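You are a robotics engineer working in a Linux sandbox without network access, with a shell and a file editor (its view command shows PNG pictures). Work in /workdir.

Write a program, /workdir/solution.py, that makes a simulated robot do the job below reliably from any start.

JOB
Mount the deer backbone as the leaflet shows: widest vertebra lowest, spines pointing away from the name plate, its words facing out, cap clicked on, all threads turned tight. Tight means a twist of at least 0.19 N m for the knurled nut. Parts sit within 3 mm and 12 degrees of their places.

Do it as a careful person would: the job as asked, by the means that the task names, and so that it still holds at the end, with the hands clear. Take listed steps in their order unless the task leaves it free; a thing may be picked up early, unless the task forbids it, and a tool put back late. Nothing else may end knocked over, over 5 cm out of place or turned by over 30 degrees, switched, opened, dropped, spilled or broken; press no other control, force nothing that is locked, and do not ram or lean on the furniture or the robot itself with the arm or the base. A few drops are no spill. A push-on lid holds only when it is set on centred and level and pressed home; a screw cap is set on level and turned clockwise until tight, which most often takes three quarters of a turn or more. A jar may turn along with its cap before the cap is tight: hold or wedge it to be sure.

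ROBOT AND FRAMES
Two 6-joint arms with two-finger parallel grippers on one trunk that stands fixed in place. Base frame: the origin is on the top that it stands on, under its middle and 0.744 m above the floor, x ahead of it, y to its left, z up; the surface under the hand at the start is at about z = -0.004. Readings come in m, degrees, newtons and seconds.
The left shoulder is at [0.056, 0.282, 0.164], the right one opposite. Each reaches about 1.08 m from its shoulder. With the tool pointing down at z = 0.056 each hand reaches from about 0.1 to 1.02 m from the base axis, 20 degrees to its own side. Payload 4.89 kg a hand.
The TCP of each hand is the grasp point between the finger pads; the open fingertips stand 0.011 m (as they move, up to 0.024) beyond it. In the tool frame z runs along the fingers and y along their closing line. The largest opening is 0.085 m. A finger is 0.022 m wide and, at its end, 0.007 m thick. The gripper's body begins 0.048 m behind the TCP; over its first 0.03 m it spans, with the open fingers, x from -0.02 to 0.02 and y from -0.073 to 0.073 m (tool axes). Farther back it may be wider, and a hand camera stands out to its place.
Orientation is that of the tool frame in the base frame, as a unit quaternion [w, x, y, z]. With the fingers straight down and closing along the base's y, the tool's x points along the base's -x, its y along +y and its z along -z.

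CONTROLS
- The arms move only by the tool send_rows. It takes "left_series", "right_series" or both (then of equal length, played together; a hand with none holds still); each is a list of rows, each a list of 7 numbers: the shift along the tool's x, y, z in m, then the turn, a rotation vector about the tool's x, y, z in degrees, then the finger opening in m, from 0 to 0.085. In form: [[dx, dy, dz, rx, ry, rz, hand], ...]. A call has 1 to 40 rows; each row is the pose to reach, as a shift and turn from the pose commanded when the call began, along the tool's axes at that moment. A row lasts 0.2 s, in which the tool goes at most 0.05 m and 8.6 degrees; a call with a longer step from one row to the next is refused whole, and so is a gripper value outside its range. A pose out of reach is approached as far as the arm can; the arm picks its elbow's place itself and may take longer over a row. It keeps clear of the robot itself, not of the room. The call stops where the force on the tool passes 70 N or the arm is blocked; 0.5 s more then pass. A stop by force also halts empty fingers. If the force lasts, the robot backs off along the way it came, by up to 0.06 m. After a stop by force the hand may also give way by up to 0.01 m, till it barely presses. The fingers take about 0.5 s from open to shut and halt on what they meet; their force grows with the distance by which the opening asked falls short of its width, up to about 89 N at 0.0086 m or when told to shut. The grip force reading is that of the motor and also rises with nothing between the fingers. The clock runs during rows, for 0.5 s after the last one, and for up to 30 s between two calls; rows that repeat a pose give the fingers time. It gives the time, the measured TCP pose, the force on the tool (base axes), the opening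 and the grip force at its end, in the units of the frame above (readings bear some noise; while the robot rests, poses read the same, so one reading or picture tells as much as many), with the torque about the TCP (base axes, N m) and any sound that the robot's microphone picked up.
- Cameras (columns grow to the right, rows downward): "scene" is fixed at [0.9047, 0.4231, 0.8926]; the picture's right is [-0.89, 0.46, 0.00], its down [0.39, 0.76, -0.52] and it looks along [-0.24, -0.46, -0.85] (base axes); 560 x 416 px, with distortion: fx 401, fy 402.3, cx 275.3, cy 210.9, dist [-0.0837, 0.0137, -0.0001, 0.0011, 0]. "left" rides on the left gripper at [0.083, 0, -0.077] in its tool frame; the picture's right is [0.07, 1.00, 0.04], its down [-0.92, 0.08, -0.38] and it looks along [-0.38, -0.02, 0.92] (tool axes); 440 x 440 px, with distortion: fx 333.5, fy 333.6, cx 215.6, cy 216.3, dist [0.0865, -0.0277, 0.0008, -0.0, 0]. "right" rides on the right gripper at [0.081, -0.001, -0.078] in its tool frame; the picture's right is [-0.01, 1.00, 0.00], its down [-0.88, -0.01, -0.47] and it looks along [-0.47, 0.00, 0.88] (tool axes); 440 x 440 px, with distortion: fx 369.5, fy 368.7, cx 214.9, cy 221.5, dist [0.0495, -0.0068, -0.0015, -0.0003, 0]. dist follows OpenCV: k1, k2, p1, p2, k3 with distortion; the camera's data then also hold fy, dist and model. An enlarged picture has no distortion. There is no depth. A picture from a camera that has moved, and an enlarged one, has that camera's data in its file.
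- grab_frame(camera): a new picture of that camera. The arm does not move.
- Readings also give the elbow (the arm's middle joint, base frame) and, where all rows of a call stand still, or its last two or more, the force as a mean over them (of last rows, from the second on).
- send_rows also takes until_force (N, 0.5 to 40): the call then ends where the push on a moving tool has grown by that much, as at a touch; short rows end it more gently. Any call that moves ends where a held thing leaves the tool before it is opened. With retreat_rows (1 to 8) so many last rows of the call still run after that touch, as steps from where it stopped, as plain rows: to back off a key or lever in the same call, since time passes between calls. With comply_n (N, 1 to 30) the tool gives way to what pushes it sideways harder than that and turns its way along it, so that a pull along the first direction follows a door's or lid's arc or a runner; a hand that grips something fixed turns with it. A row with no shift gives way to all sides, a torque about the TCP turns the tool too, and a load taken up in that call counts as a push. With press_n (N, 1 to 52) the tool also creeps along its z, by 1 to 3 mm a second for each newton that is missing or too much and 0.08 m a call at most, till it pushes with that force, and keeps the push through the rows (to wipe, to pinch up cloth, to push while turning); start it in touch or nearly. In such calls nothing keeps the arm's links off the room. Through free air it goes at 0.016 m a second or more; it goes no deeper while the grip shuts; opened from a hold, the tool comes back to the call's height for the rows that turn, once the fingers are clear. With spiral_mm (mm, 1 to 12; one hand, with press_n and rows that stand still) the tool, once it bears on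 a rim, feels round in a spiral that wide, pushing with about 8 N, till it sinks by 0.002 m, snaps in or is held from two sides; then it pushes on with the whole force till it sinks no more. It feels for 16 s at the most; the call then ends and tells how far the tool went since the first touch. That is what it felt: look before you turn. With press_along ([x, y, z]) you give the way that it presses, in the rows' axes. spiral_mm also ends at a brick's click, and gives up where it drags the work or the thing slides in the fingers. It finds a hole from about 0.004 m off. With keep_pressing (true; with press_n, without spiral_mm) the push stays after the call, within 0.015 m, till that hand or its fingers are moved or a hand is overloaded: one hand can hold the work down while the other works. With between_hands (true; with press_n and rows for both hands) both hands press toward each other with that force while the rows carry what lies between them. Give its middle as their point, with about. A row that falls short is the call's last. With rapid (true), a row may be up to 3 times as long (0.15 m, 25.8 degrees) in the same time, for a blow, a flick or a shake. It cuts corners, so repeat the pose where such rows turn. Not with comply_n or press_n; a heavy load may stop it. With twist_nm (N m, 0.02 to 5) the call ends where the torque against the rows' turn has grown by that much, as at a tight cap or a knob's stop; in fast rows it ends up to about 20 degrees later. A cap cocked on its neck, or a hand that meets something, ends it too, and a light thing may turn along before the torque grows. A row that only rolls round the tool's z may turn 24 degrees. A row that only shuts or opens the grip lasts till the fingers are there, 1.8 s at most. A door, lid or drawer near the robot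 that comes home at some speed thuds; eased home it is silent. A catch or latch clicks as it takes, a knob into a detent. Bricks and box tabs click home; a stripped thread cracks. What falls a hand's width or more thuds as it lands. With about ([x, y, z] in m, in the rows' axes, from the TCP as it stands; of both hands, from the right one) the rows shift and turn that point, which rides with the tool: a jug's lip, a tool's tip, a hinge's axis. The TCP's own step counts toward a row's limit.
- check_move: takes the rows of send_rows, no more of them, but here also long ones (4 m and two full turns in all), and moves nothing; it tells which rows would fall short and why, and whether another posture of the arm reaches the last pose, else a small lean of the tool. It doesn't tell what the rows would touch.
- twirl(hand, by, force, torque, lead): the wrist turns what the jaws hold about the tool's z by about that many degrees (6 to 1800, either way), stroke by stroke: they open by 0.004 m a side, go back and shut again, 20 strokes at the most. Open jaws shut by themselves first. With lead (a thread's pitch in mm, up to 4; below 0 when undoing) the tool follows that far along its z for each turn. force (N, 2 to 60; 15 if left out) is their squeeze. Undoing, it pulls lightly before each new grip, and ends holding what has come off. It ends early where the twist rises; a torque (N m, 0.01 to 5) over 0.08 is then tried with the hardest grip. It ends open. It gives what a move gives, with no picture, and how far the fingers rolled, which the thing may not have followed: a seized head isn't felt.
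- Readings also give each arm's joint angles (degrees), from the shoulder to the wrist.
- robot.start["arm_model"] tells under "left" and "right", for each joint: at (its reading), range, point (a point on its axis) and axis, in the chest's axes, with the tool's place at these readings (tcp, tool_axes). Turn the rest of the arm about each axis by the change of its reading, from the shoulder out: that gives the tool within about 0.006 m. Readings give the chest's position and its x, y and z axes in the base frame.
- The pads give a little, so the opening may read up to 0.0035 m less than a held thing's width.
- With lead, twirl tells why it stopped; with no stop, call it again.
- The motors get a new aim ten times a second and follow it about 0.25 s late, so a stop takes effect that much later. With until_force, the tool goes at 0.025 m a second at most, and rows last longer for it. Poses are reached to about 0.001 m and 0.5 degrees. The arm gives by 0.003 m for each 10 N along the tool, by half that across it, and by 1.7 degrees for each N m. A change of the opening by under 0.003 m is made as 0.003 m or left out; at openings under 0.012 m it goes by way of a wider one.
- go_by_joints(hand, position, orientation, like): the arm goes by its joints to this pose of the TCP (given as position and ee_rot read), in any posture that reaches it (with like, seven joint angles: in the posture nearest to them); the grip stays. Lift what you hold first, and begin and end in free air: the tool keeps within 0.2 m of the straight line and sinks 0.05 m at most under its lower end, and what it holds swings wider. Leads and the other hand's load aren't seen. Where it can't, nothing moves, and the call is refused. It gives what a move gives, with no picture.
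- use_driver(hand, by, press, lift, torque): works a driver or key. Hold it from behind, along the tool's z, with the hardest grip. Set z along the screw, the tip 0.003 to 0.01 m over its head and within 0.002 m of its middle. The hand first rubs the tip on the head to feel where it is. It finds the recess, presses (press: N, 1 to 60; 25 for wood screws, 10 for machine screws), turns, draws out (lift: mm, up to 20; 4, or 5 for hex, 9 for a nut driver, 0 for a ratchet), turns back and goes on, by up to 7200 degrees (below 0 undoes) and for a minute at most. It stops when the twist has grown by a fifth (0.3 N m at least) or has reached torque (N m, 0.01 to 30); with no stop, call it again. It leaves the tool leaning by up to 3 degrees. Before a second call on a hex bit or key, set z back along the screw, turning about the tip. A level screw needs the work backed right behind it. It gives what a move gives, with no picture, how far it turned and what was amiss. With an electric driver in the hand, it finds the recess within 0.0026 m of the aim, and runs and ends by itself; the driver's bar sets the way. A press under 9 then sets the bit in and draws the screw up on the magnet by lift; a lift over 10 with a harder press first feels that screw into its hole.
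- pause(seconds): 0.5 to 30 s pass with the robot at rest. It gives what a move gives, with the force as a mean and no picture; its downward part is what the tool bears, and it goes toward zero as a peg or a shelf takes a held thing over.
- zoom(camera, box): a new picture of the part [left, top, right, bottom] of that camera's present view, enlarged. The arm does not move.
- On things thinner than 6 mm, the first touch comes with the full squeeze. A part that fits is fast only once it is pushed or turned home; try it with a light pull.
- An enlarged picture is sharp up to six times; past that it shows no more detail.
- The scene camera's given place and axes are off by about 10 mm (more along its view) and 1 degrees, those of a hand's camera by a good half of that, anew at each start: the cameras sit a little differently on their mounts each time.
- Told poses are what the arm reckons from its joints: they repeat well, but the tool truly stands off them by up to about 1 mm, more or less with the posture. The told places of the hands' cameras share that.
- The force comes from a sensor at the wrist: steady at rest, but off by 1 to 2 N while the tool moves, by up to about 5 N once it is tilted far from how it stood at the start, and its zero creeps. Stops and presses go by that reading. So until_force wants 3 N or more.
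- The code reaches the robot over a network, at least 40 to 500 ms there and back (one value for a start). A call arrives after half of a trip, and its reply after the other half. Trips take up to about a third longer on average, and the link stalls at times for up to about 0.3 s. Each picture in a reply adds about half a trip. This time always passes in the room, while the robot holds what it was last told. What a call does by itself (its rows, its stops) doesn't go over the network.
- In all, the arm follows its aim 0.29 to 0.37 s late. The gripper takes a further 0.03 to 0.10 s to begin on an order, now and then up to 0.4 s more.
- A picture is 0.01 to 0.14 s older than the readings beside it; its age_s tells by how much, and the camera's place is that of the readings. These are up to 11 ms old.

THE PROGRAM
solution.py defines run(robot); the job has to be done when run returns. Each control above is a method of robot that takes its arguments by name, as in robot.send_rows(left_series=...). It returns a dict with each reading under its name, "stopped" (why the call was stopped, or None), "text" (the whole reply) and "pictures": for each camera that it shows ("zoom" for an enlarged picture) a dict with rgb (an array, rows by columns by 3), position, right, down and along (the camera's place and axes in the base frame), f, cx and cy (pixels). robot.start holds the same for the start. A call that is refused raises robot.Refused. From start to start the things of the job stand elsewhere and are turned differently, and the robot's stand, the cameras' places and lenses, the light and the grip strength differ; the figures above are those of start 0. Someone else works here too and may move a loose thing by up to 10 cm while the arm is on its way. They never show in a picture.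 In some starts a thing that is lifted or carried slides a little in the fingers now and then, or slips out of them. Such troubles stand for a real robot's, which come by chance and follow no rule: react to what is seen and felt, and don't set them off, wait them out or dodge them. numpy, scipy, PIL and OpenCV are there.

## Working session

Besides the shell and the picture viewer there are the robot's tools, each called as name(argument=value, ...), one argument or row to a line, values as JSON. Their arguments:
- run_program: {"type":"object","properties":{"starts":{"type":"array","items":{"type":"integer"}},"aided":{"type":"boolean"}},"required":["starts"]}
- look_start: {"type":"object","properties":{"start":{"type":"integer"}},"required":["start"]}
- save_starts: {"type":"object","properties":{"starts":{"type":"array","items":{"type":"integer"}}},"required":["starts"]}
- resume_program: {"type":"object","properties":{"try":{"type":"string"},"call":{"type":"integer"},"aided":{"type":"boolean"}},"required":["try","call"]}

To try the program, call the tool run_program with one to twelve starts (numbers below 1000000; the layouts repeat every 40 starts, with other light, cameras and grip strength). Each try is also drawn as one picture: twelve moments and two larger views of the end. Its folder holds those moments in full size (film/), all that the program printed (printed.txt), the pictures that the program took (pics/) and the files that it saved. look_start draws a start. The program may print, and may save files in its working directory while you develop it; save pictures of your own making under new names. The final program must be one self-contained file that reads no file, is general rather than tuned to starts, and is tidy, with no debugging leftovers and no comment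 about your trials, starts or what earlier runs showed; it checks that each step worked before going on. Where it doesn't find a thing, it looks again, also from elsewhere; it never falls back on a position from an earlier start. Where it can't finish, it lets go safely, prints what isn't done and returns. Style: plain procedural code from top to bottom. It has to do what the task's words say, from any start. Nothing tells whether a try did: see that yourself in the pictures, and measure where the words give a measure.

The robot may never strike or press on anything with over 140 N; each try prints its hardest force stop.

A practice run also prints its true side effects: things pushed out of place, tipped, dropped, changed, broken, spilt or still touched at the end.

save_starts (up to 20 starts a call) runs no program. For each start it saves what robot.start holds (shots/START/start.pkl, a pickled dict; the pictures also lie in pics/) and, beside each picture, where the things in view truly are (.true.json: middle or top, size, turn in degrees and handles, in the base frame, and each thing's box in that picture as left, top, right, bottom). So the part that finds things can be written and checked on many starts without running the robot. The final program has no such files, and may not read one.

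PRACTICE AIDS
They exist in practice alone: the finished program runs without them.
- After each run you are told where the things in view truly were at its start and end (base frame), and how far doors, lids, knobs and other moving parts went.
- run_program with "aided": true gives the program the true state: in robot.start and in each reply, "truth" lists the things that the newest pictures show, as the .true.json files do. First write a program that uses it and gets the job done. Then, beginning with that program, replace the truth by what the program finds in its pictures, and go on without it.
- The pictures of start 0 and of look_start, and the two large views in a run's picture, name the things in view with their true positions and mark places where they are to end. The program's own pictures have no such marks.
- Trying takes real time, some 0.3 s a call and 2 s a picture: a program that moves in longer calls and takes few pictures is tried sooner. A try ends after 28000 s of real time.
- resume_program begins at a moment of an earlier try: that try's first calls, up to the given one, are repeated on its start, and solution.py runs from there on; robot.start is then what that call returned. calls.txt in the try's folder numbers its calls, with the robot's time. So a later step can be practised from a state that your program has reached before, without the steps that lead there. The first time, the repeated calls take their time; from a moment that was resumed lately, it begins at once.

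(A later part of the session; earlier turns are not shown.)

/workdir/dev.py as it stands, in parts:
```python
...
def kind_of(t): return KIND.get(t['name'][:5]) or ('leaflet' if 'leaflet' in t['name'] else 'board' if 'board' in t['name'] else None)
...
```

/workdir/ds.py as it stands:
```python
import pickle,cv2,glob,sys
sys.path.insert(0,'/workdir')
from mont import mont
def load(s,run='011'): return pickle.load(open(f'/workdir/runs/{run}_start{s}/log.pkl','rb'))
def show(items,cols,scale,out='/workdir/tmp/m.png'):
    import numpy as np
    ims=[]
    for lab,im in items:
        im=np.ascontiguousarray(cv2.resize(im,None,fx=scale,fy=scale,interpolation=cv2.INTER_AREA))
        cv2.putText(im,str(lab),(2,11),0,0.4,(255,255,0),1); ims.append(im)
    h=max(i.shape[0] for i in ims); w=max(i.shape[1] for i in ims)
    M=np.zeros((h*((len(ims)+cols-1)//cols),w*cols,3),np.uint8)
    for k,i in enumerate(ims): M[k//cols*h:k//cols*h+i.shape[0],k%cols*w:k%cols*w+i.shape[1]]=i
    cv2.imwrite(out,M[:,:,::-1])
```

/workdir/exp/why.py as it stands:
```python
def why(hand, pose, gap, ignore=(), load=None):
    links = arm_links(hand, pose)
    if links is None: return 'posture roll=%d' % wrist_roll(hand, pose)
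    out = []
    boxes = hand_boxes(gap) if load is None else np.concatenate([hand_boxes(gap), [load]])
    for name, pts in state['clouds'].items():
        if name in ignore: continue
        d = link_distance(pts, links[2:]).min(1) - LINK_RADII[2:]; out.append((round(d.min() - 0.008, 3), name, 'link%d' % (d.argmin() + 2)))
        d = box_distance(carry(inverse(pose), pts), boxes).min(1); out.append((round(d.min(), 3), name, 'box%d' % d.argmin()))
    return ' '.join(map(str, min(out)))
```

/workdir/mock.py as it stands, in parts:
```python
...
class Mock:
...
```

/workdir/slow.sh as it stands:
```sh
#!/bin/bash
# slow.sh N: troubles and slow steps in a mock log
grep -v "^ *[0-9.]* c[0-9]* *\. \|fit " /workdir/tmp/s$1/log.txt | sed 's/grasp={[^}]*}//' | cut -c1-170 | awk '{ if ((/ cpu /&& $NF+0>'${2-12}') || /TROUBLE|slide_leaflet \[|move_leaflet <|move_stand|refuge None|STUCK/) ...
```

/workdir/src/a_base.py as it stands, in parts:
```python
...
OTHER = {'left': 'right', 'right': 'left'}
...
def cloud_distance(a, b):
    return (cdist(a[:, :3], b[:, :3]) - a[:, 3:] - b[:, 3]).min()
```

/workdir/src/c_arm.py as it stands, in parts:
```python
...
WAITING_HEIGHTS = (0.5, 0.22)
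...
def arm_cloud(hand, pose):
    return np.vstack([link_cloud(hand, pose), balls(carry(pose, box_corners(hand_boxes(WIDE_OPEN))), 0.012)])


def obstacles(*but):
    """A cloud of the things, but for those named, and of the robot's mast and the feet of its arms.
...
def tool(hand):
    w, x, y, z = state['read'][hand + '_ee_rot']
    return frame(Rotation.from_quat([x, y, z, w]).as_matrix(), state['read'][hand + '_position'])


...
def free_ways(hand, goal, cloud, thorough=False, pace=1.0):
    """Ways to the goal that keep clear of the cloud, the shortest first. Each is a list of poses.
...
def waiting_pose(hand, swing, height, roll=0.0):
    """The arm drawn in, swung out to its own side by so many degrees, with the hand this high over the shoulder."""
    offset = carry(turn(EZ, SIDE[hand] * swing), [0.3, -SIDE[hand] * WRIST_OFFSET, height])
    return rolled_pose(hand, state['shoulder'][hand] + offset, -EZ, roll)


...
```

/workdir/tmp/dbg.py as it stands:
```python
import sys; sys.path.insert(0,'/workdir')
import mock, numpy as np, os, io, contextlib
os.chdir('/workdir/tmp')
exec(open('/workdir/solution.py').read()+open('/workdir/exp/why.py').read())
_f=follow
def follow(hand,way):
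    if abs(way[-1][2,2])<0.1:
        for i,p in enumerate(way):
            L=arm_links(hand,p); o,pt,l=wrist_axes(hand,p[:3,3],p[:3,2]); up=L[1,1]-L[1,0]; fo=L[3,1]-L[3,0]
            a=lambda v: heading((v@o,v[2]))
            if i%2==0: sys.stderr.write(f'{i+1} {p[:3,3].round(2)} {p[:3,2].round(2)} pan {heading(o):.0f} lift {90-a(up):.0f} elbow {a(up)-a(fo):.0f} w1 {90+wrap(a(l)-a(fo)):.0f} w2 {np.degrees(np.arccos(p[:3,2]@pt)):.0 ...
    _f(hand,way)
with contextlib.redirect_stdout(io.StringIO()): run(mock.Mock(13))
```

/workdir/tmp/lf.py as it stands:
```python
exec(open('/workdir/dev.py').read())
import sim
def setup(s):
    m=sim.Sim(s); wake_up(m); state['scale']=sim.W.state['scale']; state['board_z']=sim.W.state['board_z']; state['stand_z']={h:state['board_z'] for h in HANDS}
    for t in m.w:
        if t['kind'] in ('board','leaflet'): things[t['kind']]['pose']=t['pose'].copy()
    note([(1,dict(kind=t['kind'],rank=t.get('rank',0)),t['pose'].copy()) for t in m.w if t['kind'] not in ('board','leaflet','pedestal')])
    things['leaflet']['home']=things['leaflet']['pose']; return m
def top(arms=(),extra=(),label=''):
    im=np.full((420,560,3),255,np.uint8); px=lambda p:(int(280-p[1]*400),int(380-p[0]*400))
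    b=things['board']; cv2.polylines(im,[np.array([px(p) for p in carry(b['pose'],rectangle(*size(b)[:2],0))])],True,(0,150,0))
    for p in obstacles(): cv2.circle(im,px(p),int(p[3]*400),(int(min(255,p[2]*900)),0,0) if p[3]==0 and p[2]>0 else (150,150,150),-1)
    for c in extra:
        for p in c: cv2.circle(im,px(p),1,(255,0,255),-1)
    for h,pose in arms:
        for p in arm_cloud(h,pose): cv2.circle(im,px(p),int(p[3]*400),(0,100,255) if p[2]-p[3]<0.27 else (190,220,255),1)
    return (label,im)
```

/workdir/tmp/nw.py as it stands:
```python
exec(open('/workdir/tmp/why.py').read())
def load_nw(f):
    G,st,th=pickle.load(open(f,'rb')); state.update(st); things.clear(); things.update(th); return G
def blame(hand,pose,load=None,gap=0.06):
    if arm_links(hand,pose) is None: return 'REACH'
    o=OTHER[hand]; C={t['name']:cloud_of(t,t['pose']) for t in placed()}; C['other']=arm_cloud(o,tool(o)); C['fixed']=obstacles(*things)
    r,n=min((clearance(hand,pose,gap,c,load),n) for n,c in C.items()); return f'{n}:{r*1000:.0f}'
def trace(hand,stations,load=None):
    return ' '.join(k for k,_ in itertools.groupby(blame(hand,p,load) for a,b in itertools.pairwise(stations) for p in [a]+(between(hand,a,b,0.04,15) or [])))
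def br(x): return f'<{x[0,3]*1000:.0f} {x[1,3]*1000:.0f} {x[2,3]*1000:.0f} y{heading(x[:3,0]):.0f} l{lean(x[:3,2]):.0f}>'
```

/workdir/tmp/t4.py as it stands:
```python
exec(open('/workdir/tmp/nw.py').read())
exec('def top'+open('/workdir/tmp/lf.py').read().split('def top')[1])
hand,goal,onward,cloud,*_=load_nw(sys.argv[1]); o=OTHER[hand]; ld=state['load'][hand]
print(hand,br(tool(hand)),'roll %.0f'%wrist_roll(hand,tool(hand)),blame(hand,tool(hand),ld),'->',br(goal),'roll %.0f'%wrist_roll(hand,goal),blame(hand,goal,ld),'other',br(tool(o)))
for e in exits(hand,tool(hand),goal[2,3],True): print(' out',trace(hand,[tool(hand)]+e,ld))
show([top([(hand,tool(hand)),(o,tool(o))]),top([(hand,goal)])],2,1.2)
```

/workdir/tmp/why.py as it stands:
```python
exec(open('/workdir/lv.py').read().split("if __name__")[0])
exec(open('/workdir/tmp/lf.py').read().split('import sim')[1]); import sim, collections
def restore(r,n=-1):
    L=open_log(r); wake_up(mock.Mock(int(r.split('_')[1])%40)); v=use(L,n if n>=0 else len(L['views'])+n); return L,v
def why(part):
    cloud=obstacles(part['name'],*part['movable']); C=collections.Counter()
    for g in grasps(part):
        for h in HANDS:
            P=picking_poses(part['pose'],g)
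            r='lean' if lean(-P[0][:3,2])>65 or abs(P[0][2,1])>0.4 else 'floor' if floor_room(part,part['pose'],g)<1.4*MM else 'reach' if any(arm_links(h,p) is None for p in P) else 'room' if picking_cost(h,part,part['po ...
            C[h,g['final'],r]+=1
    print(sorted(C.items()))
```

```bash
cd /workdir; for n in 36 38 3014 3015 3016 3017 3018 3019 3020 3021 3022 3023 3024 3025 3026 3027 3028 3029 3030 3031 3032 3033 2013 2014 2015 2016 2017 2018 2019 2020; do [ -f tmp/out$n.txt ] && grep -v "^t \|SIM released\|MIX\|is mounted" tmp/out$n.txt | uniq -c | cut -c1-150; done; ps aux | grep "sim.py" | grep -v "grep\|sh -c\|timeout"
```

```text
      1   SIM leaflet at [0.04 6.27]
      1   SIM leaflet at [0.2  6.27]
      1   SIM leaflet at [0.08 6.29]
      5 Trouble: there is no free way to the leaflet
      1 Not done: the leaflet was not seen back in its place
      1 START 36 sim time 941 calls 378 ref 6 cpu 143.7 on 14 leaflet [0.08 6.29]
      2   SIM arms meet
      1 Trying again: the arm fell short of its goal
      1   SIM leaflet at [0.06 4.72]
      1   SIM stand turned to -106 [ 0.4  -0.09  0.01]
      1   SIM leaflet at [0. 0.]
      1 START 38 sim time 990 calls 386 ref 24 cpu 97.3 on 14 leaflet [0. 0.]
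      1   SIM leaflet at [0.03 5.17]
      1   SIM leaflet at [0.04 5.11]
     20 Trouble: no hand can take the cap where it lies
      1   SIM leaflet at [0.   0.08]
      1 Not done: the cap is not mounted; the name plate is not mounted; the cap has not clicked
      1 START 3014 sim time 877 calls 343 ref 0 cpu 84.3 on 12 leaflet [0.   0.08]
      1   SIM leaflet at [0.04 0.01]
      1   SIM leaflet at [0.03 7.23]
      1   SIM leaflet at [0.   0.02]
      1 START 3015 sim time 946 calls 376 ref 60 cpu 114.0 on 14 leaflet [0.   0.02]
      1   SIM leaflet at [0.04 0.01]
      1   SIM leaflet at [0.07 2.17]
      1   SIM leaflet at [0.04 0.03]
      1   SIM leaflet at [0.   0.04]
      1 START 3016 sim time 924 calls 373 ref 1 cpu 100.1 on 14 leaflet [0.   0.04]
      1   SIM leaflet at [0.06 7.74]
      1   SIM leaflet at [0.   0.01]
      1 START 3017 sim time 984 calls 391 ref 0 cpu 129.4 on 14 leaflet [0.   0.01]
      1   SIM leaflet at [0.02 2.13]
      1 START 3018 sim time 905 calls 361 ref 6 cpu 70.5 on 14 leaflet [0.02 2.13]
      1   SIM arms meet
      1 Trouble: the arm fell short of its goal
      1   SIM arms meet
      1 Trouble: the arm fell short of its goal
      1   SIM arms meet
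      1 Trouble: the arm fell short of its goal
      1   SIM arms meet
      1 Trouble: the arm fell short of its goal
      1   SIM arms meet
      1 Trouble: the arm fell short of its goal
      1 Not done: the cap is not mounted; the name plate is not mounted; the nut is not tight; the cap has not clicked
      1 START 3019 sim time 748 calls 278 ref 0 cpu 84.8 on 12 leaflet [0. 0.]
      1 e 293, in persist
      1     step()
      1   File "/workdir/src/g_survey.py", line 229, in survey
      1     views = overview()
      1   File "/workdir/src/g_survey.py", line 116, in overview
      1     slide(hand, hand_down(place, SIDE[hand] * (90 - swerve)))
      1   File "/workdir/src/c_arm.py", line 222, in slide
      1     return play(hand, poses, **options)
      1   File "/workdir/src/c_arm.py", line 204, in play
      1     reply = call('send_rows', **{hand + '_series': rows}, **options)
      1   File "/workdir/exp/dbg.py", line 35, in call
      1     r = _call(name, **a)
      1   File "/workdir/src/c_arm.py", line 153, in call
      1     reply = getattr(state['robot'], name)(**arguments)
      1   File "/workdir/sim.py", line 109, in send_rows
      1     cap=self.by['cap']
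      1 KeyError: 'cap'
      1 START 3020 sim time 4 calls 1 ref 0 cpu 0.0 on 0 leaflet [0. 0.]
      1 START 3021 sim time 880 calls 348 ref 0 cpu 54.6 on 14 leaflet [0. 0.]
      1   SIM leaflet at [0.04 2.15]
      1   SIM leaflet at [0.16 2.12]
      1   SIM leaflet at [0.03 2.08]
      1   SIM leaflet at [0.   0.01]
      1 START 3022 sim time 979 calls 392 ref 43 cpu 117.2 on 14 leaflet [0.   0.01]
      1   SIM leaflet at [0.09 0.89]
      1   SIM leaflet at [0.04 0.  ]
      1   SIM arms meet
      1 Trouble: the arm fell short of its goal
      1   SIM arms meet
      1 Trouble: the arm fell short of its goal
      1   SIM arms meet
      1 Trouble: the arm fell short of its goal
      1   SIM arms meet
      1 Trouble: the arm fell short of its goal
      1   SIM arms meet
      1 Trouble: the arm fell short of its goal
      1   SIM leaflet at [0.   0.03]
      1 Not done: the cap is not mounted; the name plate is not mounted; the nut is not tight; the cap has not clicked
      1 START 3023 sim time 1067 calls 364 ref 12 cpu 124.5 on 12 leaflet [0.   0.03]
      1   SIM leaflet at [0.13 0.01]
      1   SIM leaflet at [0.   0.02]
      1 START 3024 sim time 915 calls 365 ref 1 cpu 59.6 on 14 leaflet [0.   0.02]
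      1   SIM leaflet at [0.04 7.58]
      1   SIM leaflet at [0.   0.01]
      1 START 3025 sim time 878 calls 355 ref 12 cpu 63.5 on 14 leaflet [0.   0.01]
      1 e 293, in persist
      1     step()
      1   File "/workdir/src/g_survey.py", line 229, in survey
      1     views = overview()
      1   File "/workdir/src/g_survey.py", line 116, in overview
      1     slide(hand, hand_down(place, SIDE[hand] * (90 - swerve)))
      1   File "/workdir/src/c_arm.py", line 222, in slide
      1     return play(hand, poses, **options)
      1   File "/workdir/src/c_arm.py", line 204, in play
      1     reply = call('send_rows', **{hand + '_series': rows}, **options)
      1   File "/workdir/exp/dbg.py", line 35, in call
      1     r = _call(name, **a)
      1   File "/workdir/src/c_arm.py", line 153, in call
      1     reply = getattr(state['robot'], name)(**arguments)
      1   File "/workdir/sim.py", line 109, in send_rows
      1     cap=self.by['cap']
      1 KeyError: 'cap'
      1 START 3026 sim time 4 calls 1 ref 0 cpu 0.0 on 0 leaflet [0. 0.]
      1 START 3027 sim time 919 calls 364 ref 4 cpu 90.6 on 14 leaflet [0. 0.]
      1 START 3028 sim time 815 calls 325 ref 25 cpu 57.7 on 14 leaflet [0. 0.]
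      1   SIM leaflet at [0.08 5.13]
      1   SIM leaflet at [0. 0.]
      1 START 3029 sim time 923 calls 365 ref 32 cpu 70.2 on 14 leaflet [0. 0.]
      1 START 3030 sim time 874 calls 346 ref 2 cpu 69.9 on 14 leaflet [0. 0.]
      1   SIM leaflet at [0.05 2.59]
      1   SIM leaflet at [0.   0.01]
      1 START 3031 sim time 1080 calls 405 ref 4 cpu 109.4 on 14 leaflet [0.   0.01]
      1   SIM leaflet at [0.06 0.  ]
      1   SIM leaflet at [0.   0.01]
      1 START 3032 sim time 934 calls 363 ref 0 cpu 63.0 on 14 leaflet [0.   0.01]
      1   SIM leaflet at [0.03 3.35]
      1   SIM leaflet at [0.   0.02]
      1 START 3033 sim time 884 calls 350 ref 17 cpu 55.2 on 14 leaflet [0.   0.02]
      1   SIM leaflet at [0.28 7.26]
      1   SIM leaflet at [0.   0.06]
      1 START 2013 sim time 851 calls 345 ref 12 cpu 68.0 on 14 leaflet [0.   0.06]
      1   SIM leaflet at [0.12 0.  ]
      1   SIM leaflet at [0. 0.]
      1 START 2015 sim time 1006 calls 375 ref 0 cpu 56.8 on 14 leaflet [0. 0.]
      1   SIM leaflet at [0.12 0.03]
      1   SIM leaflet at [0.   0.01]
      1 START 2016 sim time 949 calls 373 ref 0 cpu 84.5 on 14 leaflet [0.   0.01]
      1   SIM leaflet at [0.28 0.02]
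      1   SIM leaflet at [0.   0.01]
      1 START 2017 sim time 881 calls 347 ref 6 cpu 63.7 on 14 leaflet [0.   0.01]
      1   SIM leaflet at [0.08 0.03]
      1   SIM leaflet at [0.   0.05]
      1 START 2018 sim time 822 calls 335 ref 18 cpu 75.6 on 14 leaflet [0.   0.05]
      1   SIM leaflet at [0.08 0.06]
      1   SIM leaflet at [0.   0.03]
      1 START 2019 sim time 940 calls 370 ref 24 cpu 62.6 on 14 leaflet [0.   0.03]
      1 START 2020 sim time 787 calls 315 ref 23 cpu 43.2 on 14 leaflet [0. 0.]
```

```bash
cd /workdir && export OMP_NUM_THREADS=1; cat tmp/out2014.txt | tail -3; ./slow.sh 2014 12 12; echo; ./slow.sh 36 12 14; ls tmp/s36; python tmp/t4.py tmp/s36/$(ls tmp/s36 | grep noway | head -1) | cut -c1-200 | head -12
```

```text
  128.1 c118   move_leaflet <308.5 -132.8 -10.0 y134.2 l0.0>
  128.1 c118     slide_leaflet [<265.7 -174.9 -10.0 y134.2 l0.0> <280.0 -160.9 -10.0 y134.2 l0.0> <294.3 -146.8 -10.0 y134.2 l0.0> <308.5 -132.8 -10.0 y134.2 l0.0>]
  804.7 c668     STUCK left <173.5 195.9 135.5 y60.0 l158.0>

  129.4 c115   move_leaflet <354.6 -209.5 -8.0 y131.0 l0.0>
  129.4 c115     slide_leaflet [<324.4 -235.8 -8.0 y124.7 l0.0> <339.5 -222.6 -8.0 y127.9 l0.0> <354.6 -209.5 -8.0 y131.0 l0.0>]
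  421.9 c341   move_leaflet <485.9 -360.4 -8.0 y131.0 l0.0>
  421.9 c341     slide_leaflet [<354.3 -209.6 -8.0 y131.0 l0.0> <368.9 -226.3 -8.0 y131.0 l0.0> <383.5 -243.1 -8.0 y131.0 l0.0> <398.1 -259.9 -8.0 y131.0 l0.0> ..]
  892.5 c650   move_leaflet <324.4 -235.8 -8.0 y124.7 l0.0>
  892.5 c650     slide_leaflet [<485.7 -360.5 -8.0 y131.0 l0.0> <478.8 -366.5 -8.0 y131.0 l0.0> <462.4 -347.7 -8.0 y131.0 l0.0> <446.0 -328.8 -8.0 y131.0 l0.0> ..]
  917.0 c667     slide_leaflet [<396.4 -272.7 -8.0 y131.0 l0.0> <378.4 -263.5 -8.0 y129.5 l0.0> <360.4 -254.3 -8.0 y127.9 l0.0> <342.4 -245.0 -8.0 y126.3 l0.0> ..]
  917.0 c667       TROUBLE there is no free way to the leaflet
  917.0 c667     TROUBLE there is no free way to the leaflet
  917.0 c667   TROUBLE there is no free way to the leaflet
  921.7 c673   move_leaflet <324.4 -235.8 -8.0 y124.7 l0.0>
  921.7 c673     slide_leaflet [<396.4 -272.7 -8.0 y131.0 l0.0> <378.4 -263.5 -8.0 y129.5 l0.0> <360.4 -254.3 -8.0 y127.9 l0.0> <342.4 -245.0 -8.0 y126.3 l0.0> ..]
  921.7 c673       TROUBLE there is no free way to the leaflet
  921.7 c673     TROUBLE there is no free way to the leaflet
log.pkl
log.txt
noway667.pkl
noway673.pkl
noway679.pkl
noway685.pkl
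noway691.pkl
right <267 -675 664 y129 l180> roll -24 cap:34 -> <138 -238 292 y121 l144> roll 111 cap:28 other <238 -120 490 y121 l173>
 out 
 out cap:34
 out cap:34
 out cap:34
 out cap:34
 out cap:34
 out cap:34
 out cap:34 cap:26 REACH
 out cap:34 cap:26 REACH
 out cap:34 cap:28 REACH
 out cap:34 cap:28 REACH
```

```bash
cd /workdir && for n in 3019 3023; do grep -n -m1 -B14 "TROUBLE" tmp/s$n/log.txt | cut -c1-190; done; grep -n -m1 -B7 "TROUBLE" tmp/s38/log.txt | cut -c1-190
```

```text
670-  573.4 c456     . l 9  <177.5 113.6 384.0 y128.4 l180.0> g41.1/41.1 G 60 F [0, 0, 0] Q 0    
671-  578.3 c458     . r 21  <404.1 -107.9 304.8 y9.4 l180.0> g85.0/85.0 G 60 F [0, 0, 0] Q 0    
672-  578.3 c458     measure_stand right [0.4042, -0.108, 0.2449] 0.0250
673-  578.3 c460       = measure_stand None cpu 0.0
674-  578.3 c460     = hover_over_rod right cpu 0.5
675-  578.3 c460   steady_stand left [<484.4 -87.2 47.2 y-180.0 l125.0> <483.9 -83.8 47.2 y-165.0 l125.0> <482.6 -80.6 47.2 y-150.0 l125.0> <352.2 -43.1 47.2 y-60.0 l125.0> ..]
676-  580.1 c461     . l 1  <177.5 113.6 384.0 y128.4 l180.0> g0.0/0.0 G 60 F [0, 0, 0] Q 0    
677-  585.2 c463     . l 22  <318.8 2.4 101.6 y-79.9 l129.1> g0.0/0.0 G 60 F [0, 0, 0] Q 0    
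678-  586.6 c464     . l 3  <331.7 -7.7 75.9 y-59.9 l125.0> g0.0/0.0 G 60 F [0, 0, 0] Q 0    
679-  589.7 c465     . l 12 {'until_force': 4} <352.2 -43.2 52.2 y-60.1 l125.0> g0.0/0.0 G 60 F [0, 0, 0] Q 0    
680-  596.3 c466     . l 29 {'until_force': 3} <352.2 -43.1 35.1 y-59.9 l125.0> g0.0/0.0 G 60 F [0, 0, 0] Q 0    
681-  598.2 c467     . l 6  <331.8 -7.7 75.9 y-60.1 l125.0> g0.0/0.0 G 60 F [0, 0, 0] Q 0    
682-  603.4 c469     . l 22  <322.6 -16.9 196.7 y152.3 l126.0> g0.0/0.0 G 60 F [0, 0, 0] Q 0    
683-  605.5 c470     . l 7  <320.1 -19.5 229.7 y88.0 l125.9> g0.0/0.0 G 60 F [0, 0, 0] Q 0    
684:  605.5 c470     TROUBLE the arm fell short of its goal
750-  671.3 c512     . l 12 {'until_force': 4} <447.3 12.2 52.7 y-59.9 l125.0> g0.0/0.0 G 60 F [0, 0, 0] Q 0    
751-  677.8 c513     . l 29 {'until_force': 3} <447.2 12.2 35.7 y-60.1 l125.0> g0.0/0.0 G 60 F [0, 0, 0] Q 0    
752-  679.8 c514     . l 6  <426.8 47.7 76.4 y-60.0 l125.0> g0.0/0.0 G 60 F [0, 0, 0] Q 0    
753-  685.7 c516     . l 26  <382.0 -64.9 91.1 y180.0 l144.0> g0.0/0.0 G 60 F [0, 0, 0] Q 0    
754-  688.9 c517     . l 12 {'until_force': 4} <411.4 -64.9 55.7 y180.0 l144.0> g0.0/0.0 G 60 F [0, 0, 0] Q 0    
755-  695.4 c518     . l 29 {'until_force': 3} <411.4 -64.9 38.7 y180.0 l144.0> g0.0/0.0 G 60 F [0, 0, 0] Q 0    
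756-  697.6 c519     . l 7  <382.1 -64.9 91.2 y180.0 l144.0> g0.0/0.0 G 60 F [0, 0, 0] Q 0    
757-  702.5 c521     . l 21  <415.6 39.0 76.4 y-44.8 l125.1> g0.0/0.0 G 60 F [0, 0, 0] Q 0    
758-  705.7 c522     . l 12 {'until_force': 4} <444.5 10.1 52.7 y-45.2 l125.0> g0.0/0.0 G 60 F [0, 0, 0] Q 0    
759-  712.2 c523     . l 29 {'until_force': 3} <444.5 10.1 35.7 y-44.8 l125.1> g0.0/0.0 G 60 F [0, 0, 0] Q 0    
760-  714.2 c524     . l 6  <415.5 39.1 76.4 y-45.1 l124.9> g0.0/0.0 G 60 F [0, 0, 0] Q 0    
761-  719.5 c526     . l 23  <344.8 62.0 249.5 y153.3 l153.3> g0.0/0.0 G 60 F [0, 0, 0] Q 0    
762-  724.9 c527     . l 23  <286.7 69.1 377.3 y-12.4 l174.6> g0.0/0.0 G 60 F [0, 0, 0] Q 0    
763-  726.2 c528     . l 3  <306.1 39.1 302.1 y-16.3 l162.3> g0.0/0.0 G 60 F [0, 0, 0] Q 0    
764:  726.2 c528     TROUBLE the arm fell short of its goal
33-   14.0 c31      CHECK would fall short
34-   14.0 c32      CHECK would fall short
35-   14.0 c33      CHECK would fall short
36-   14.0 c34      CHECK would fall short
37-   23.6 c36      . r 40  <219.5 -208.2 530.3 y-96.5 l180.0> g85.0/85.0 G 60 F [0, 0, 0] Q 0    
38-   24.9 c37      . r 3  <225.9 -208.8 536.3 y-100.0 l180.0> g85.0/85.0 G 60 F [0, 0, 0] Q 0    
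39-   25.9 c38      . r 1  <225.9 -208.8 536.3 y-100.0 l180.0> g85.0/85.0 G 60 F [0, 0, 0] Q 0    
40:   25.9 c38      TROUBLE the arm fell short of its goal
```

```bash
cd /workdir && export OMP_NUM_THREADS=1; ls tmp/s3014 | head -4; ls tmp/s2014; grep -n -B12 -A6 -m1 STUCK tmp/s2014/log.txt | sed 's/grasp={[^}]*}//' | cut -c1-170; tail -3 tmp/s2014/log.txt | cut -c1-170; python tmp/t4.py tmp/s2014/noway668.pkl | cut -c1-220 | head -12; cp tmp/m.png tmp/m1.png;  python tmp/t4.py tmp/s3014/$(ls tmp/s3014 | grep noway | head -1) | head -1; python -c "
import cv2,numpy as np
cv2.imwrite('tmp/m.png',np.vstack([cv2.imread('tmp/m1.png'),cv2.imread('tmp/m.png')]))"
```

```text
log.pkl
log.txt
noway558.pkl
noway562.pkl
log.txt
noway668.pkl
856-  804.7 c657     CHECK would fall short
857-  804.7 c658     CHECK would fall short
858-  804.7 c659     CHECK would fall short
859-  804.7 c660     CHECK would fall short
860-  804.7 c661     CHECK would fall short
861-  804.7 c662     CHECK would fall short
862-  804.7 c663     CHECK would fall short
863-  804.7 c664     CHECK would fall short
864-  804.7 c665     CHECK would fall short
865-  804.7 c666     CHECK would fall short
866-  804.7 c667     CHECK would fall short
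867-  804.7 c668     CHECK would fall short
868:  804.7 c668     STUCK left <173.5 195.9 135.5 y60.0 l158.0>
869-  804.7 c669     CHECK would fall short
870-  804.7 c670     CHECK would fall short
871-  804.7 c671     CHECK would fall short
872-  804.7 c672     CHECK would fall short
873-  804.7 c673     CHECK would fall short
874-  804.7 c674     CHECK would fall short
  804.7 c1158    CHECK would fall short
  804.7 c1159    CHECK would fall short
  804.7 c1160    CHECK would fall short
left <177 113 664 y-125 l180> roll -100 cap:69 -> <173 196 135 y60 l158> roll 67 other:-70 other <193 246 87 y-90 l160>
 out 
 out cap:69
 out cap:69
 out cap:69
 out cap:69
 out cap:69
 out cap:69
 out cap:69 REACH
 out cap:69 REACH
 out cap:69 cap:65 REACH
 out cap:69 cap:65 REACH
left <245 353 126 y-160 l158> roll 2 cap:22 -> <245 353 126 y-160 l158> roll 2 cap:22 other <360 -286 384 y-80 l180>
```

View /workdir/tmp/m.png

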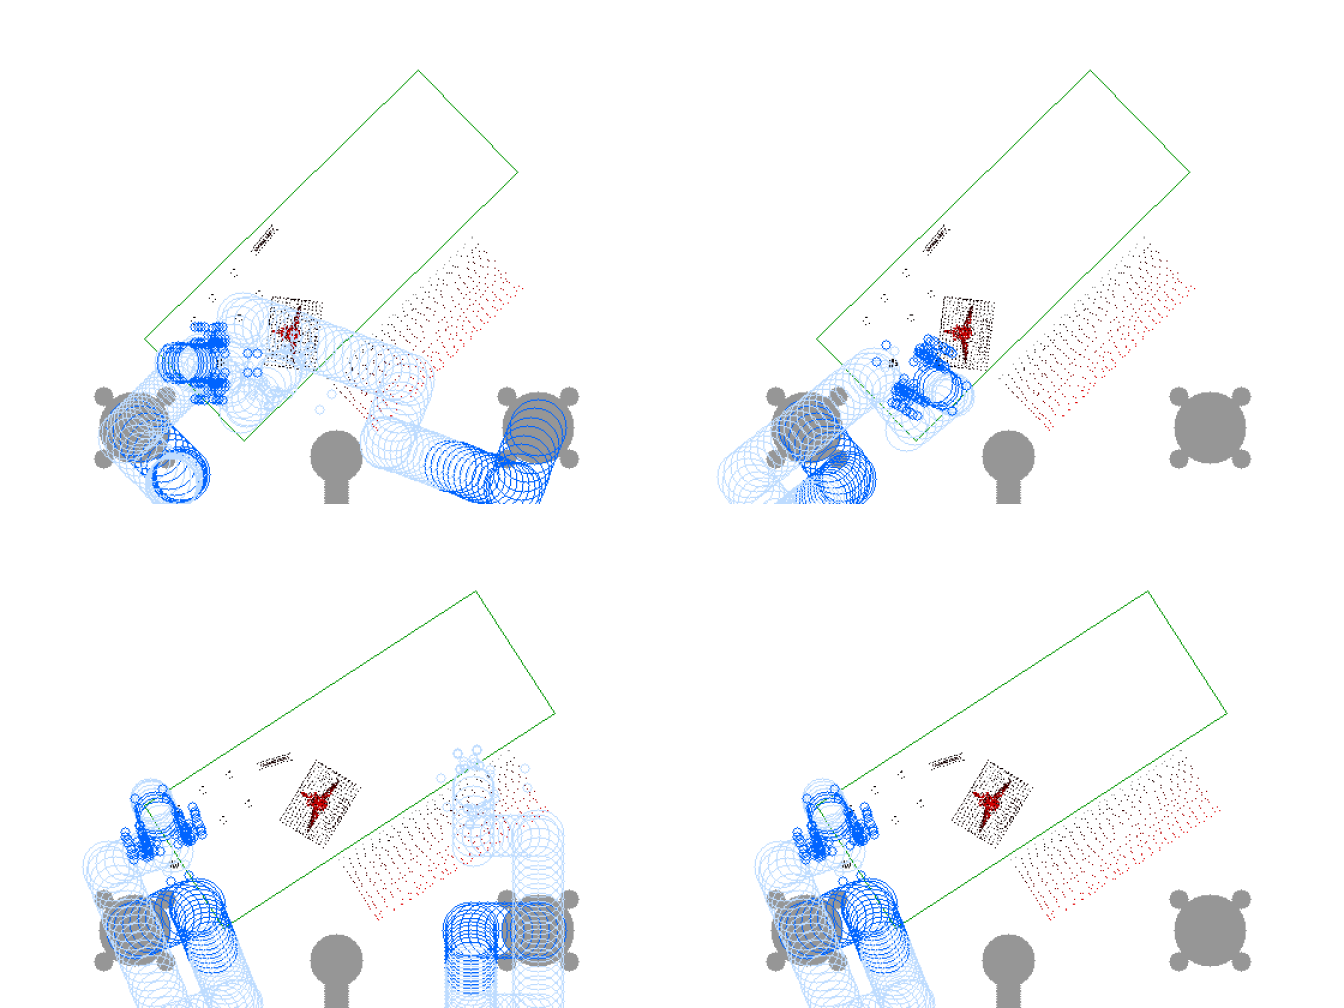

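```bash
cd /workdir && export OMP_NUM_THREADS=1; grep -v CHECK tmp/s2014/log.txt | grep -B32 -m1 STUCK | sed 's/grasp={[^}]*}//' | cut -c1-170; cat > tmp/d1.py <<'EOF'
exec(open('/workdir/dev.py').read())
out=[]
for s in list(range(17))+list(range(18,39)):
    T=mock.Mock(s).truth
    d={}
    for t in T:
        k=kind_of(t)
        if k in ('cap','disc','nut','plate','bone','stand'):
            d[k]=min(d.get(k,9),np.hypot(t['centre'][0]-0.06,abs(t['centre'][1])-0.42))
    out.append((s,d))
for k in ('cap','disc','nut','plate','bone','stand'): print(k,sorted((round(float(d[k]),2),s) for s,d in out if k in d)[:9],[s for s,d in out if k not in d])
EOF
python tmp/d1.py
```

```text
  779.6 c556   make_plan cap
  779.6 c556     moving_plan cap <0.0 0.0 0.0 y0.0 l90.0> <function make_plan.<locals>.mounting_cost at 0x7f7b7eb6b240>
  779.6 c556       = moving_plan {cost=10.4939 hand=right  rest=<193.3 246.9 6.1 y0.0 l90.0>} cpu 4.8
  779.6 c556     = make_plan {cost=10.4939 hand=right  rest=<193.3 246.9 6.1 y0.0 l90.0>} cpu 5.0
  779.6 c556   pick_up right cap {pose=<0.0 20.7 0.7 y90.0 l70.0> width=0.0142 gap=0.0272 cost=3.4000 final=False} view161
  781.4 c558     . r 3  <210.3 285.8 86.7 y-148.4 l160.0> g27.2/27.2 G 60 F [0, 0, 0] Q 0    
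  783.3 c560     . r 4  <210.3 285.7 61.7 y-148.4 l160.0> g27.2/27.2 G 60 F [0, 0, 0] Q 0    
  785.7 c561     . r 8 {'until_force': 4} <210.3 285.7 31.6 y-148.3 l160.0> g27.2/27.2 G 60 F [0, 0, 0] Q 0    
  787.2 c562     . r 4 {'until_force': 4} <210.3 285.8 26.6 y-148.4 l160.0> g27.2/27.2 G 60 F [0, 0, 0] Q 0    
  787.2 c562     measure_hold right cap <-7.7 -0.0 19.2 y-90.1 l70.0>
  787.2 c563       = measure_hold <-7.7 -0.0 19.2 y-90.1 l70.0> cpu 0.0
  788.6 c564     . r 1  <210.3 285.8 26.6 y-148.4 l160.0> g9.2/12.2 G 60 F [0, 0, 0] Q 0    
  790.3 c565     . r 5  <210.4 285.7 86.6 y-148.3 l160.0> g9.2/12.2 G 60 F [0, 0, 0] Q 0    
  790.3 c565     = pick_up <-7.7 0.0 19.2 y-90.1 l70.0> cpu 0.4
  790.3 c565   set_down right cap {pose=<0.0 20.7 0.7 y90.0 l70.0> width=0.0142 gap=0.0272 cost=3.4000 final=False} <-7.7 0.0 19.2 y-90.1 l70.0> <193.3 246.9 6.1 y0.0 l90
  792.9 c567     . r 9  <193.2 246.2 66.8 y-90.1 l160.0> g9.2/12.2 G 60 F [0, 0, 0] Q 0    
  792.9 c567     measure_hold right cap <-7.7 0.0 19.2 y-90.1 l70.0>
  792.9 c568       = measure_hold <-7.8 -0.0 19.2 y-90.1 l70.0> cpu 0.0
  795.8 c569     . r 9 {'until_force': 4} <193.2 246.2 31.8 y-90.1 l160.0> g9.2/12.2 G 60 F [0, 0, 0] Q 0    
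  802.4 c570     . r 29 {'until_force': 3} <193.2 246.2 26.6 y-90.1 l160.0> g9.2/12.2 G 60 F [0, 0, 0] Q 0  touch  
  803.3 c571     . r 1  <193.2 246.2 26.6 y-90.1 l160.0> g27.2/27.2 G 60 F [0, 0, 0] Q 0    
  804.7 c572     . r 3  <193.1 246.3 86.6 y-90.1 l160.0> g27.2/27.2 G 60 F [0, 0, 0] Q 0    
  804.7 c572     = set_down None cpu 0.4
  804.7 c572   = try_mounting None cpu 11.8
  804.7 c572 try_mounting cap
  804.7 c572   search stand
  804.7 c572     = search [] cpu 0.0
  804.7 c572   search cap
  804.7 c572     = search [] cpu 0.0
  804.7 c572   make_plan cap
  804.7 c572     = make_plan {cost=2.4610 hand=left  spin=80} cpu 0.1
  804.7 c572   look_closely left cap 90.0000
  804.7 c668     STUCK left <173.5 195.9 135.5 y60.0 l158.0>
cap [(0.13, 32), (0.2, 16), (0.21, 12), (0.22, 1), (0.23, 6), (0.23, 33), (0.23, 36), (0.25, 25), (0.28, 8)] [27]
disc [(0.22, 33), (0.25, 6), (0.25, 12), (0.25, 14), (0.25, 27), (0.26, 16), (0.27, 1), (0.27, 25), (0.27, 36)] []
nut [(0.29, 1), (0.3, 16), (0.37, 8), (0.38, 19), (0.4, 25), (0.41, 33), (0.42, 38), (0.45, 12), (0.46, 0)] []
plate [(0.44, 33), (0.45, 14), (0.46, 1), (0.47, 6), (0.47, 12), (0.48, 16), (0.48, 25), (0.48, 27), (0.48, 36)] []
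bone [(0.27, 2), (0.3, 3), (0.31, 20), (0.31, 21), (0.32, 7), (0.32, 37), (0.34, 18), (0.35, 13), (0.36, 30)] []
stand [(0.4, 24), (0.4, 36), (0.41, 7), (0.41, 8), (0.41, 22), (0.42, 16), (0.42, 37), (0.44, 1), (0.44, 14)] []
```

```bash
cd /workdir && export OMP_NUM_THREADS=1; cat > tmp/t6.py <<'EOF'
exec(open('/workdir/tmp/nw.py').read())
hand,goal,onward,cloud,*_=load_nw(sys.argv[1]); o=OTHER[hand]
print('now',cloud_distance(arm_cloud(hand,tool(hand)),arm_cloud(o,tool(o))))
for h in (o,hand):
  other=arm_cloud(OTHER[h],tool(OTHER[h])); cl=np.vstack([obstacles(),other])
  print(h,br(tool(h)),blame(h,tool(h)))
  for sw in (0,25,-20):
   for ht in WAITING_HEIGHTS:
    for pace in (1,0.25):
      ws=list(itertools.islice(free_ways(h,waiting_pose(h,sw,ht),cl,pace<1,pace),40))
      print(h,sw,ht,pace,[int(1000*min(cloud_distance(arm_cloud(h,p),other) for p in w[::1 if pace==1 else 3])) for w in ws])
EOF
python tmp/t6.py tmp/s2014/noway668.pkl
```

```text
now 0.053426074469708776
right <193 246 87 y-90 l160> fixed:25
right 0 0.5 1 []
right 0 0.5 0.25 [15, 15, 15, 15, 15, 15, 15, 12, 12, 12, 12, 12, 12, 12, 50, 50, 50, 50, 50, 50, 50]
right 0 0.22 1 []
right 0 0.22 0.25 [50, 50, 50, 50, 13, 13, 13, 13, 50, 50, 14, 50, 14, 14, 14, 50, 50, 50, 50, 18, 18, 18, 18, 18, 18, 50, 50, 18, 18, 18, 50, 50, 18, 18, 16, 16, 16, 16, 50, 50]
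right 25 0.5 1 []
right 25 0.5 0.25 [12, 12, 12, 12, 12, 12, 12, 18, 18, 18, 18, 18, 18, 50, 18, 50, 50, 50, 50, 50, 50]
right 25 0.22 1 []
right 25 0.22 0.25 [50, 50, 50, 50, 18, 18, 18, 18, 50, 50, 50, 15, 15, 17, 15, 17, 17, 17, 50, 50, 50, 50, 14, 14, 14, 18, 50, 50, 18, 18, 18, 50, 50, 18, 18, 18, 18, 12, 18, 12]
right -20 0.5 1 []
right -20 0.5 0.25 [16, 16, 16, 16, 16, 16, 16]
right -20 0.22 1 []
right -20 0.22 0.25 [45, 45, 58, 58, 12, 12, 12, 12, 18, 18, 18, 18, 50, 12, 50, 12, 18, 12, 12, 18, 18, 18, 18, 42, 42, 18, 18, 18, 18, 31, 31, 18, 18, 50, 12, 50, 12, 50, 18, 50]
left <177 113 664 y-125 l180> cap:69
left 0 0.5 1 [-15, -15, -15, -15, -15, -15, -15, -15, -15, -15, -15, -15, -15, -15, -15, -15, -15, -15, -15, -15, -15, -15, -15, -15, -15, -15, -15, -15, -15, -15, -15, -15, -15, -15, -15, -15, -15, -15, -15, -15]
left 0 0.5 0.25 [-9, -15, -15, -15, -15, -15, -15, -15, -15, -15, -15, -15, -15, -15, -15, -15, -15, -15, -15, -15, -15, -15, -15, -15, -15, -15, -15, -15, -15, -15, -15, -15, -15, -15, -15, -15, -15, -12, -15, -15]
left 0 0.22 1 [-15, -15, -15, -15, -15, -15, -15, -15, -15, -15, -15, -15, -15, -15, -15, -15, -15, -15, -15, -15, -15, -15, -15, -15, -15, -15, -15, -15, -15, -15, -15, -15, -15, -15, -15, -15, -15, -15, -15, -15]
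left 0 0.22 0.25 [-15, -15, -15, -12, -12, -12, -12, -12, -12, -12, -12, -12, -12, -12, -12, -12, -12, -12, -10, -15, -15, -15, -15, -15, -15, -15, -15, -15, -15, -15, -15, -15, -15, -15, -15, -15, -15, -15, -15, -15]
left 25 0.5 1 [-69, -69, -69, -69, -69, -69, -69, -69, -69, -69, -69, -69, -69, -69, -69, -69, -69, -69, -69, -69, -69, -69, -69, -69, -69, -69, -69, -69, -69, -69, -69, -69, -69, -69, -69, -69, -69, -69, -69, -69]
left 25 0.5 0.25 [-64, -69, -69, -69, -69, -69, -69, -69, -69, -69, -69, -69, -69, -69, -69, -69, -69, -69, -69, -69, -69, -69, -69, -69, -69, -69, -69, -69, -69, -69, -69, -69, -69, -69, -69, -69, -69, -67, -69, -69]
left 25 0.22 1 [-69, -69, -69, -69, -69, -69, -69, -69, -69, -69, -69, -69, -69, -69, -69, -69, -69, -69, -69, -69, -69, -69, -69, -69, -69, -69, -69, -69, -69, -69, -69, -69, -69, -69, -69, -69, -69, -69, -69, -69]
left 25 0.22 0.25 [-68, -68, -68, -65, -65, -65, -65, -65, -69, -69, -69, -69, -69, -69, -69, -69, -69, -69, -69, -69, -69, -69, -69, -69, -69, -69, -69, -69, -69, -69, -69, -69, -69, -69, -69, -69, -69, -69, -69, -69]
left -20 0.5 1 [24, 24, 24, 24, 24, 24, 24, 24, 24, 24, 24, 24, 24, 24, 24, 24, 24, 24, 24, 24, 24, 24, 24, 24, 24, 24, 24, 24, 24, 24, 24, 24, 24, 24, 24, 24, 24, 24, 24, 24]
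left -20 0.5 0.25 [25, 25, 25, 25, 25, 25, 26, 26, 26, 26, 26, 24, 24, 24, 24, 24, 24, 24, 24, 24, 24, 24, 24, 24, 24, 24, 24, 24, 24, 24, 24, 24, 24, 24, 24, 24, 24, 24, 24, 24]
left -20 0.22 1 [-59, -59, -59, -59, -59, -59, -59, -59, -59, -59, -59, -59, -59, -59, -59, -59, -59, -59, -59, -59, -59, -59, -59, -59, -59, -59, -59, -59, -59, -59, -59, -59, -59, -59, -59, -59, -59, -59, -59, -59]
left -20 0.22 0.25 [-54, -54, -54, -48, -48, -48, -48, -48, -59, -59, -59, -59, -59, -59, -59, -59, -59, -59, -59, -59, -59, -52, -52, -52, -44, -44, -44, -44, -44, -44, -44, -44, -44, -44, -59, -59, -59, -59, -59, -59]
```

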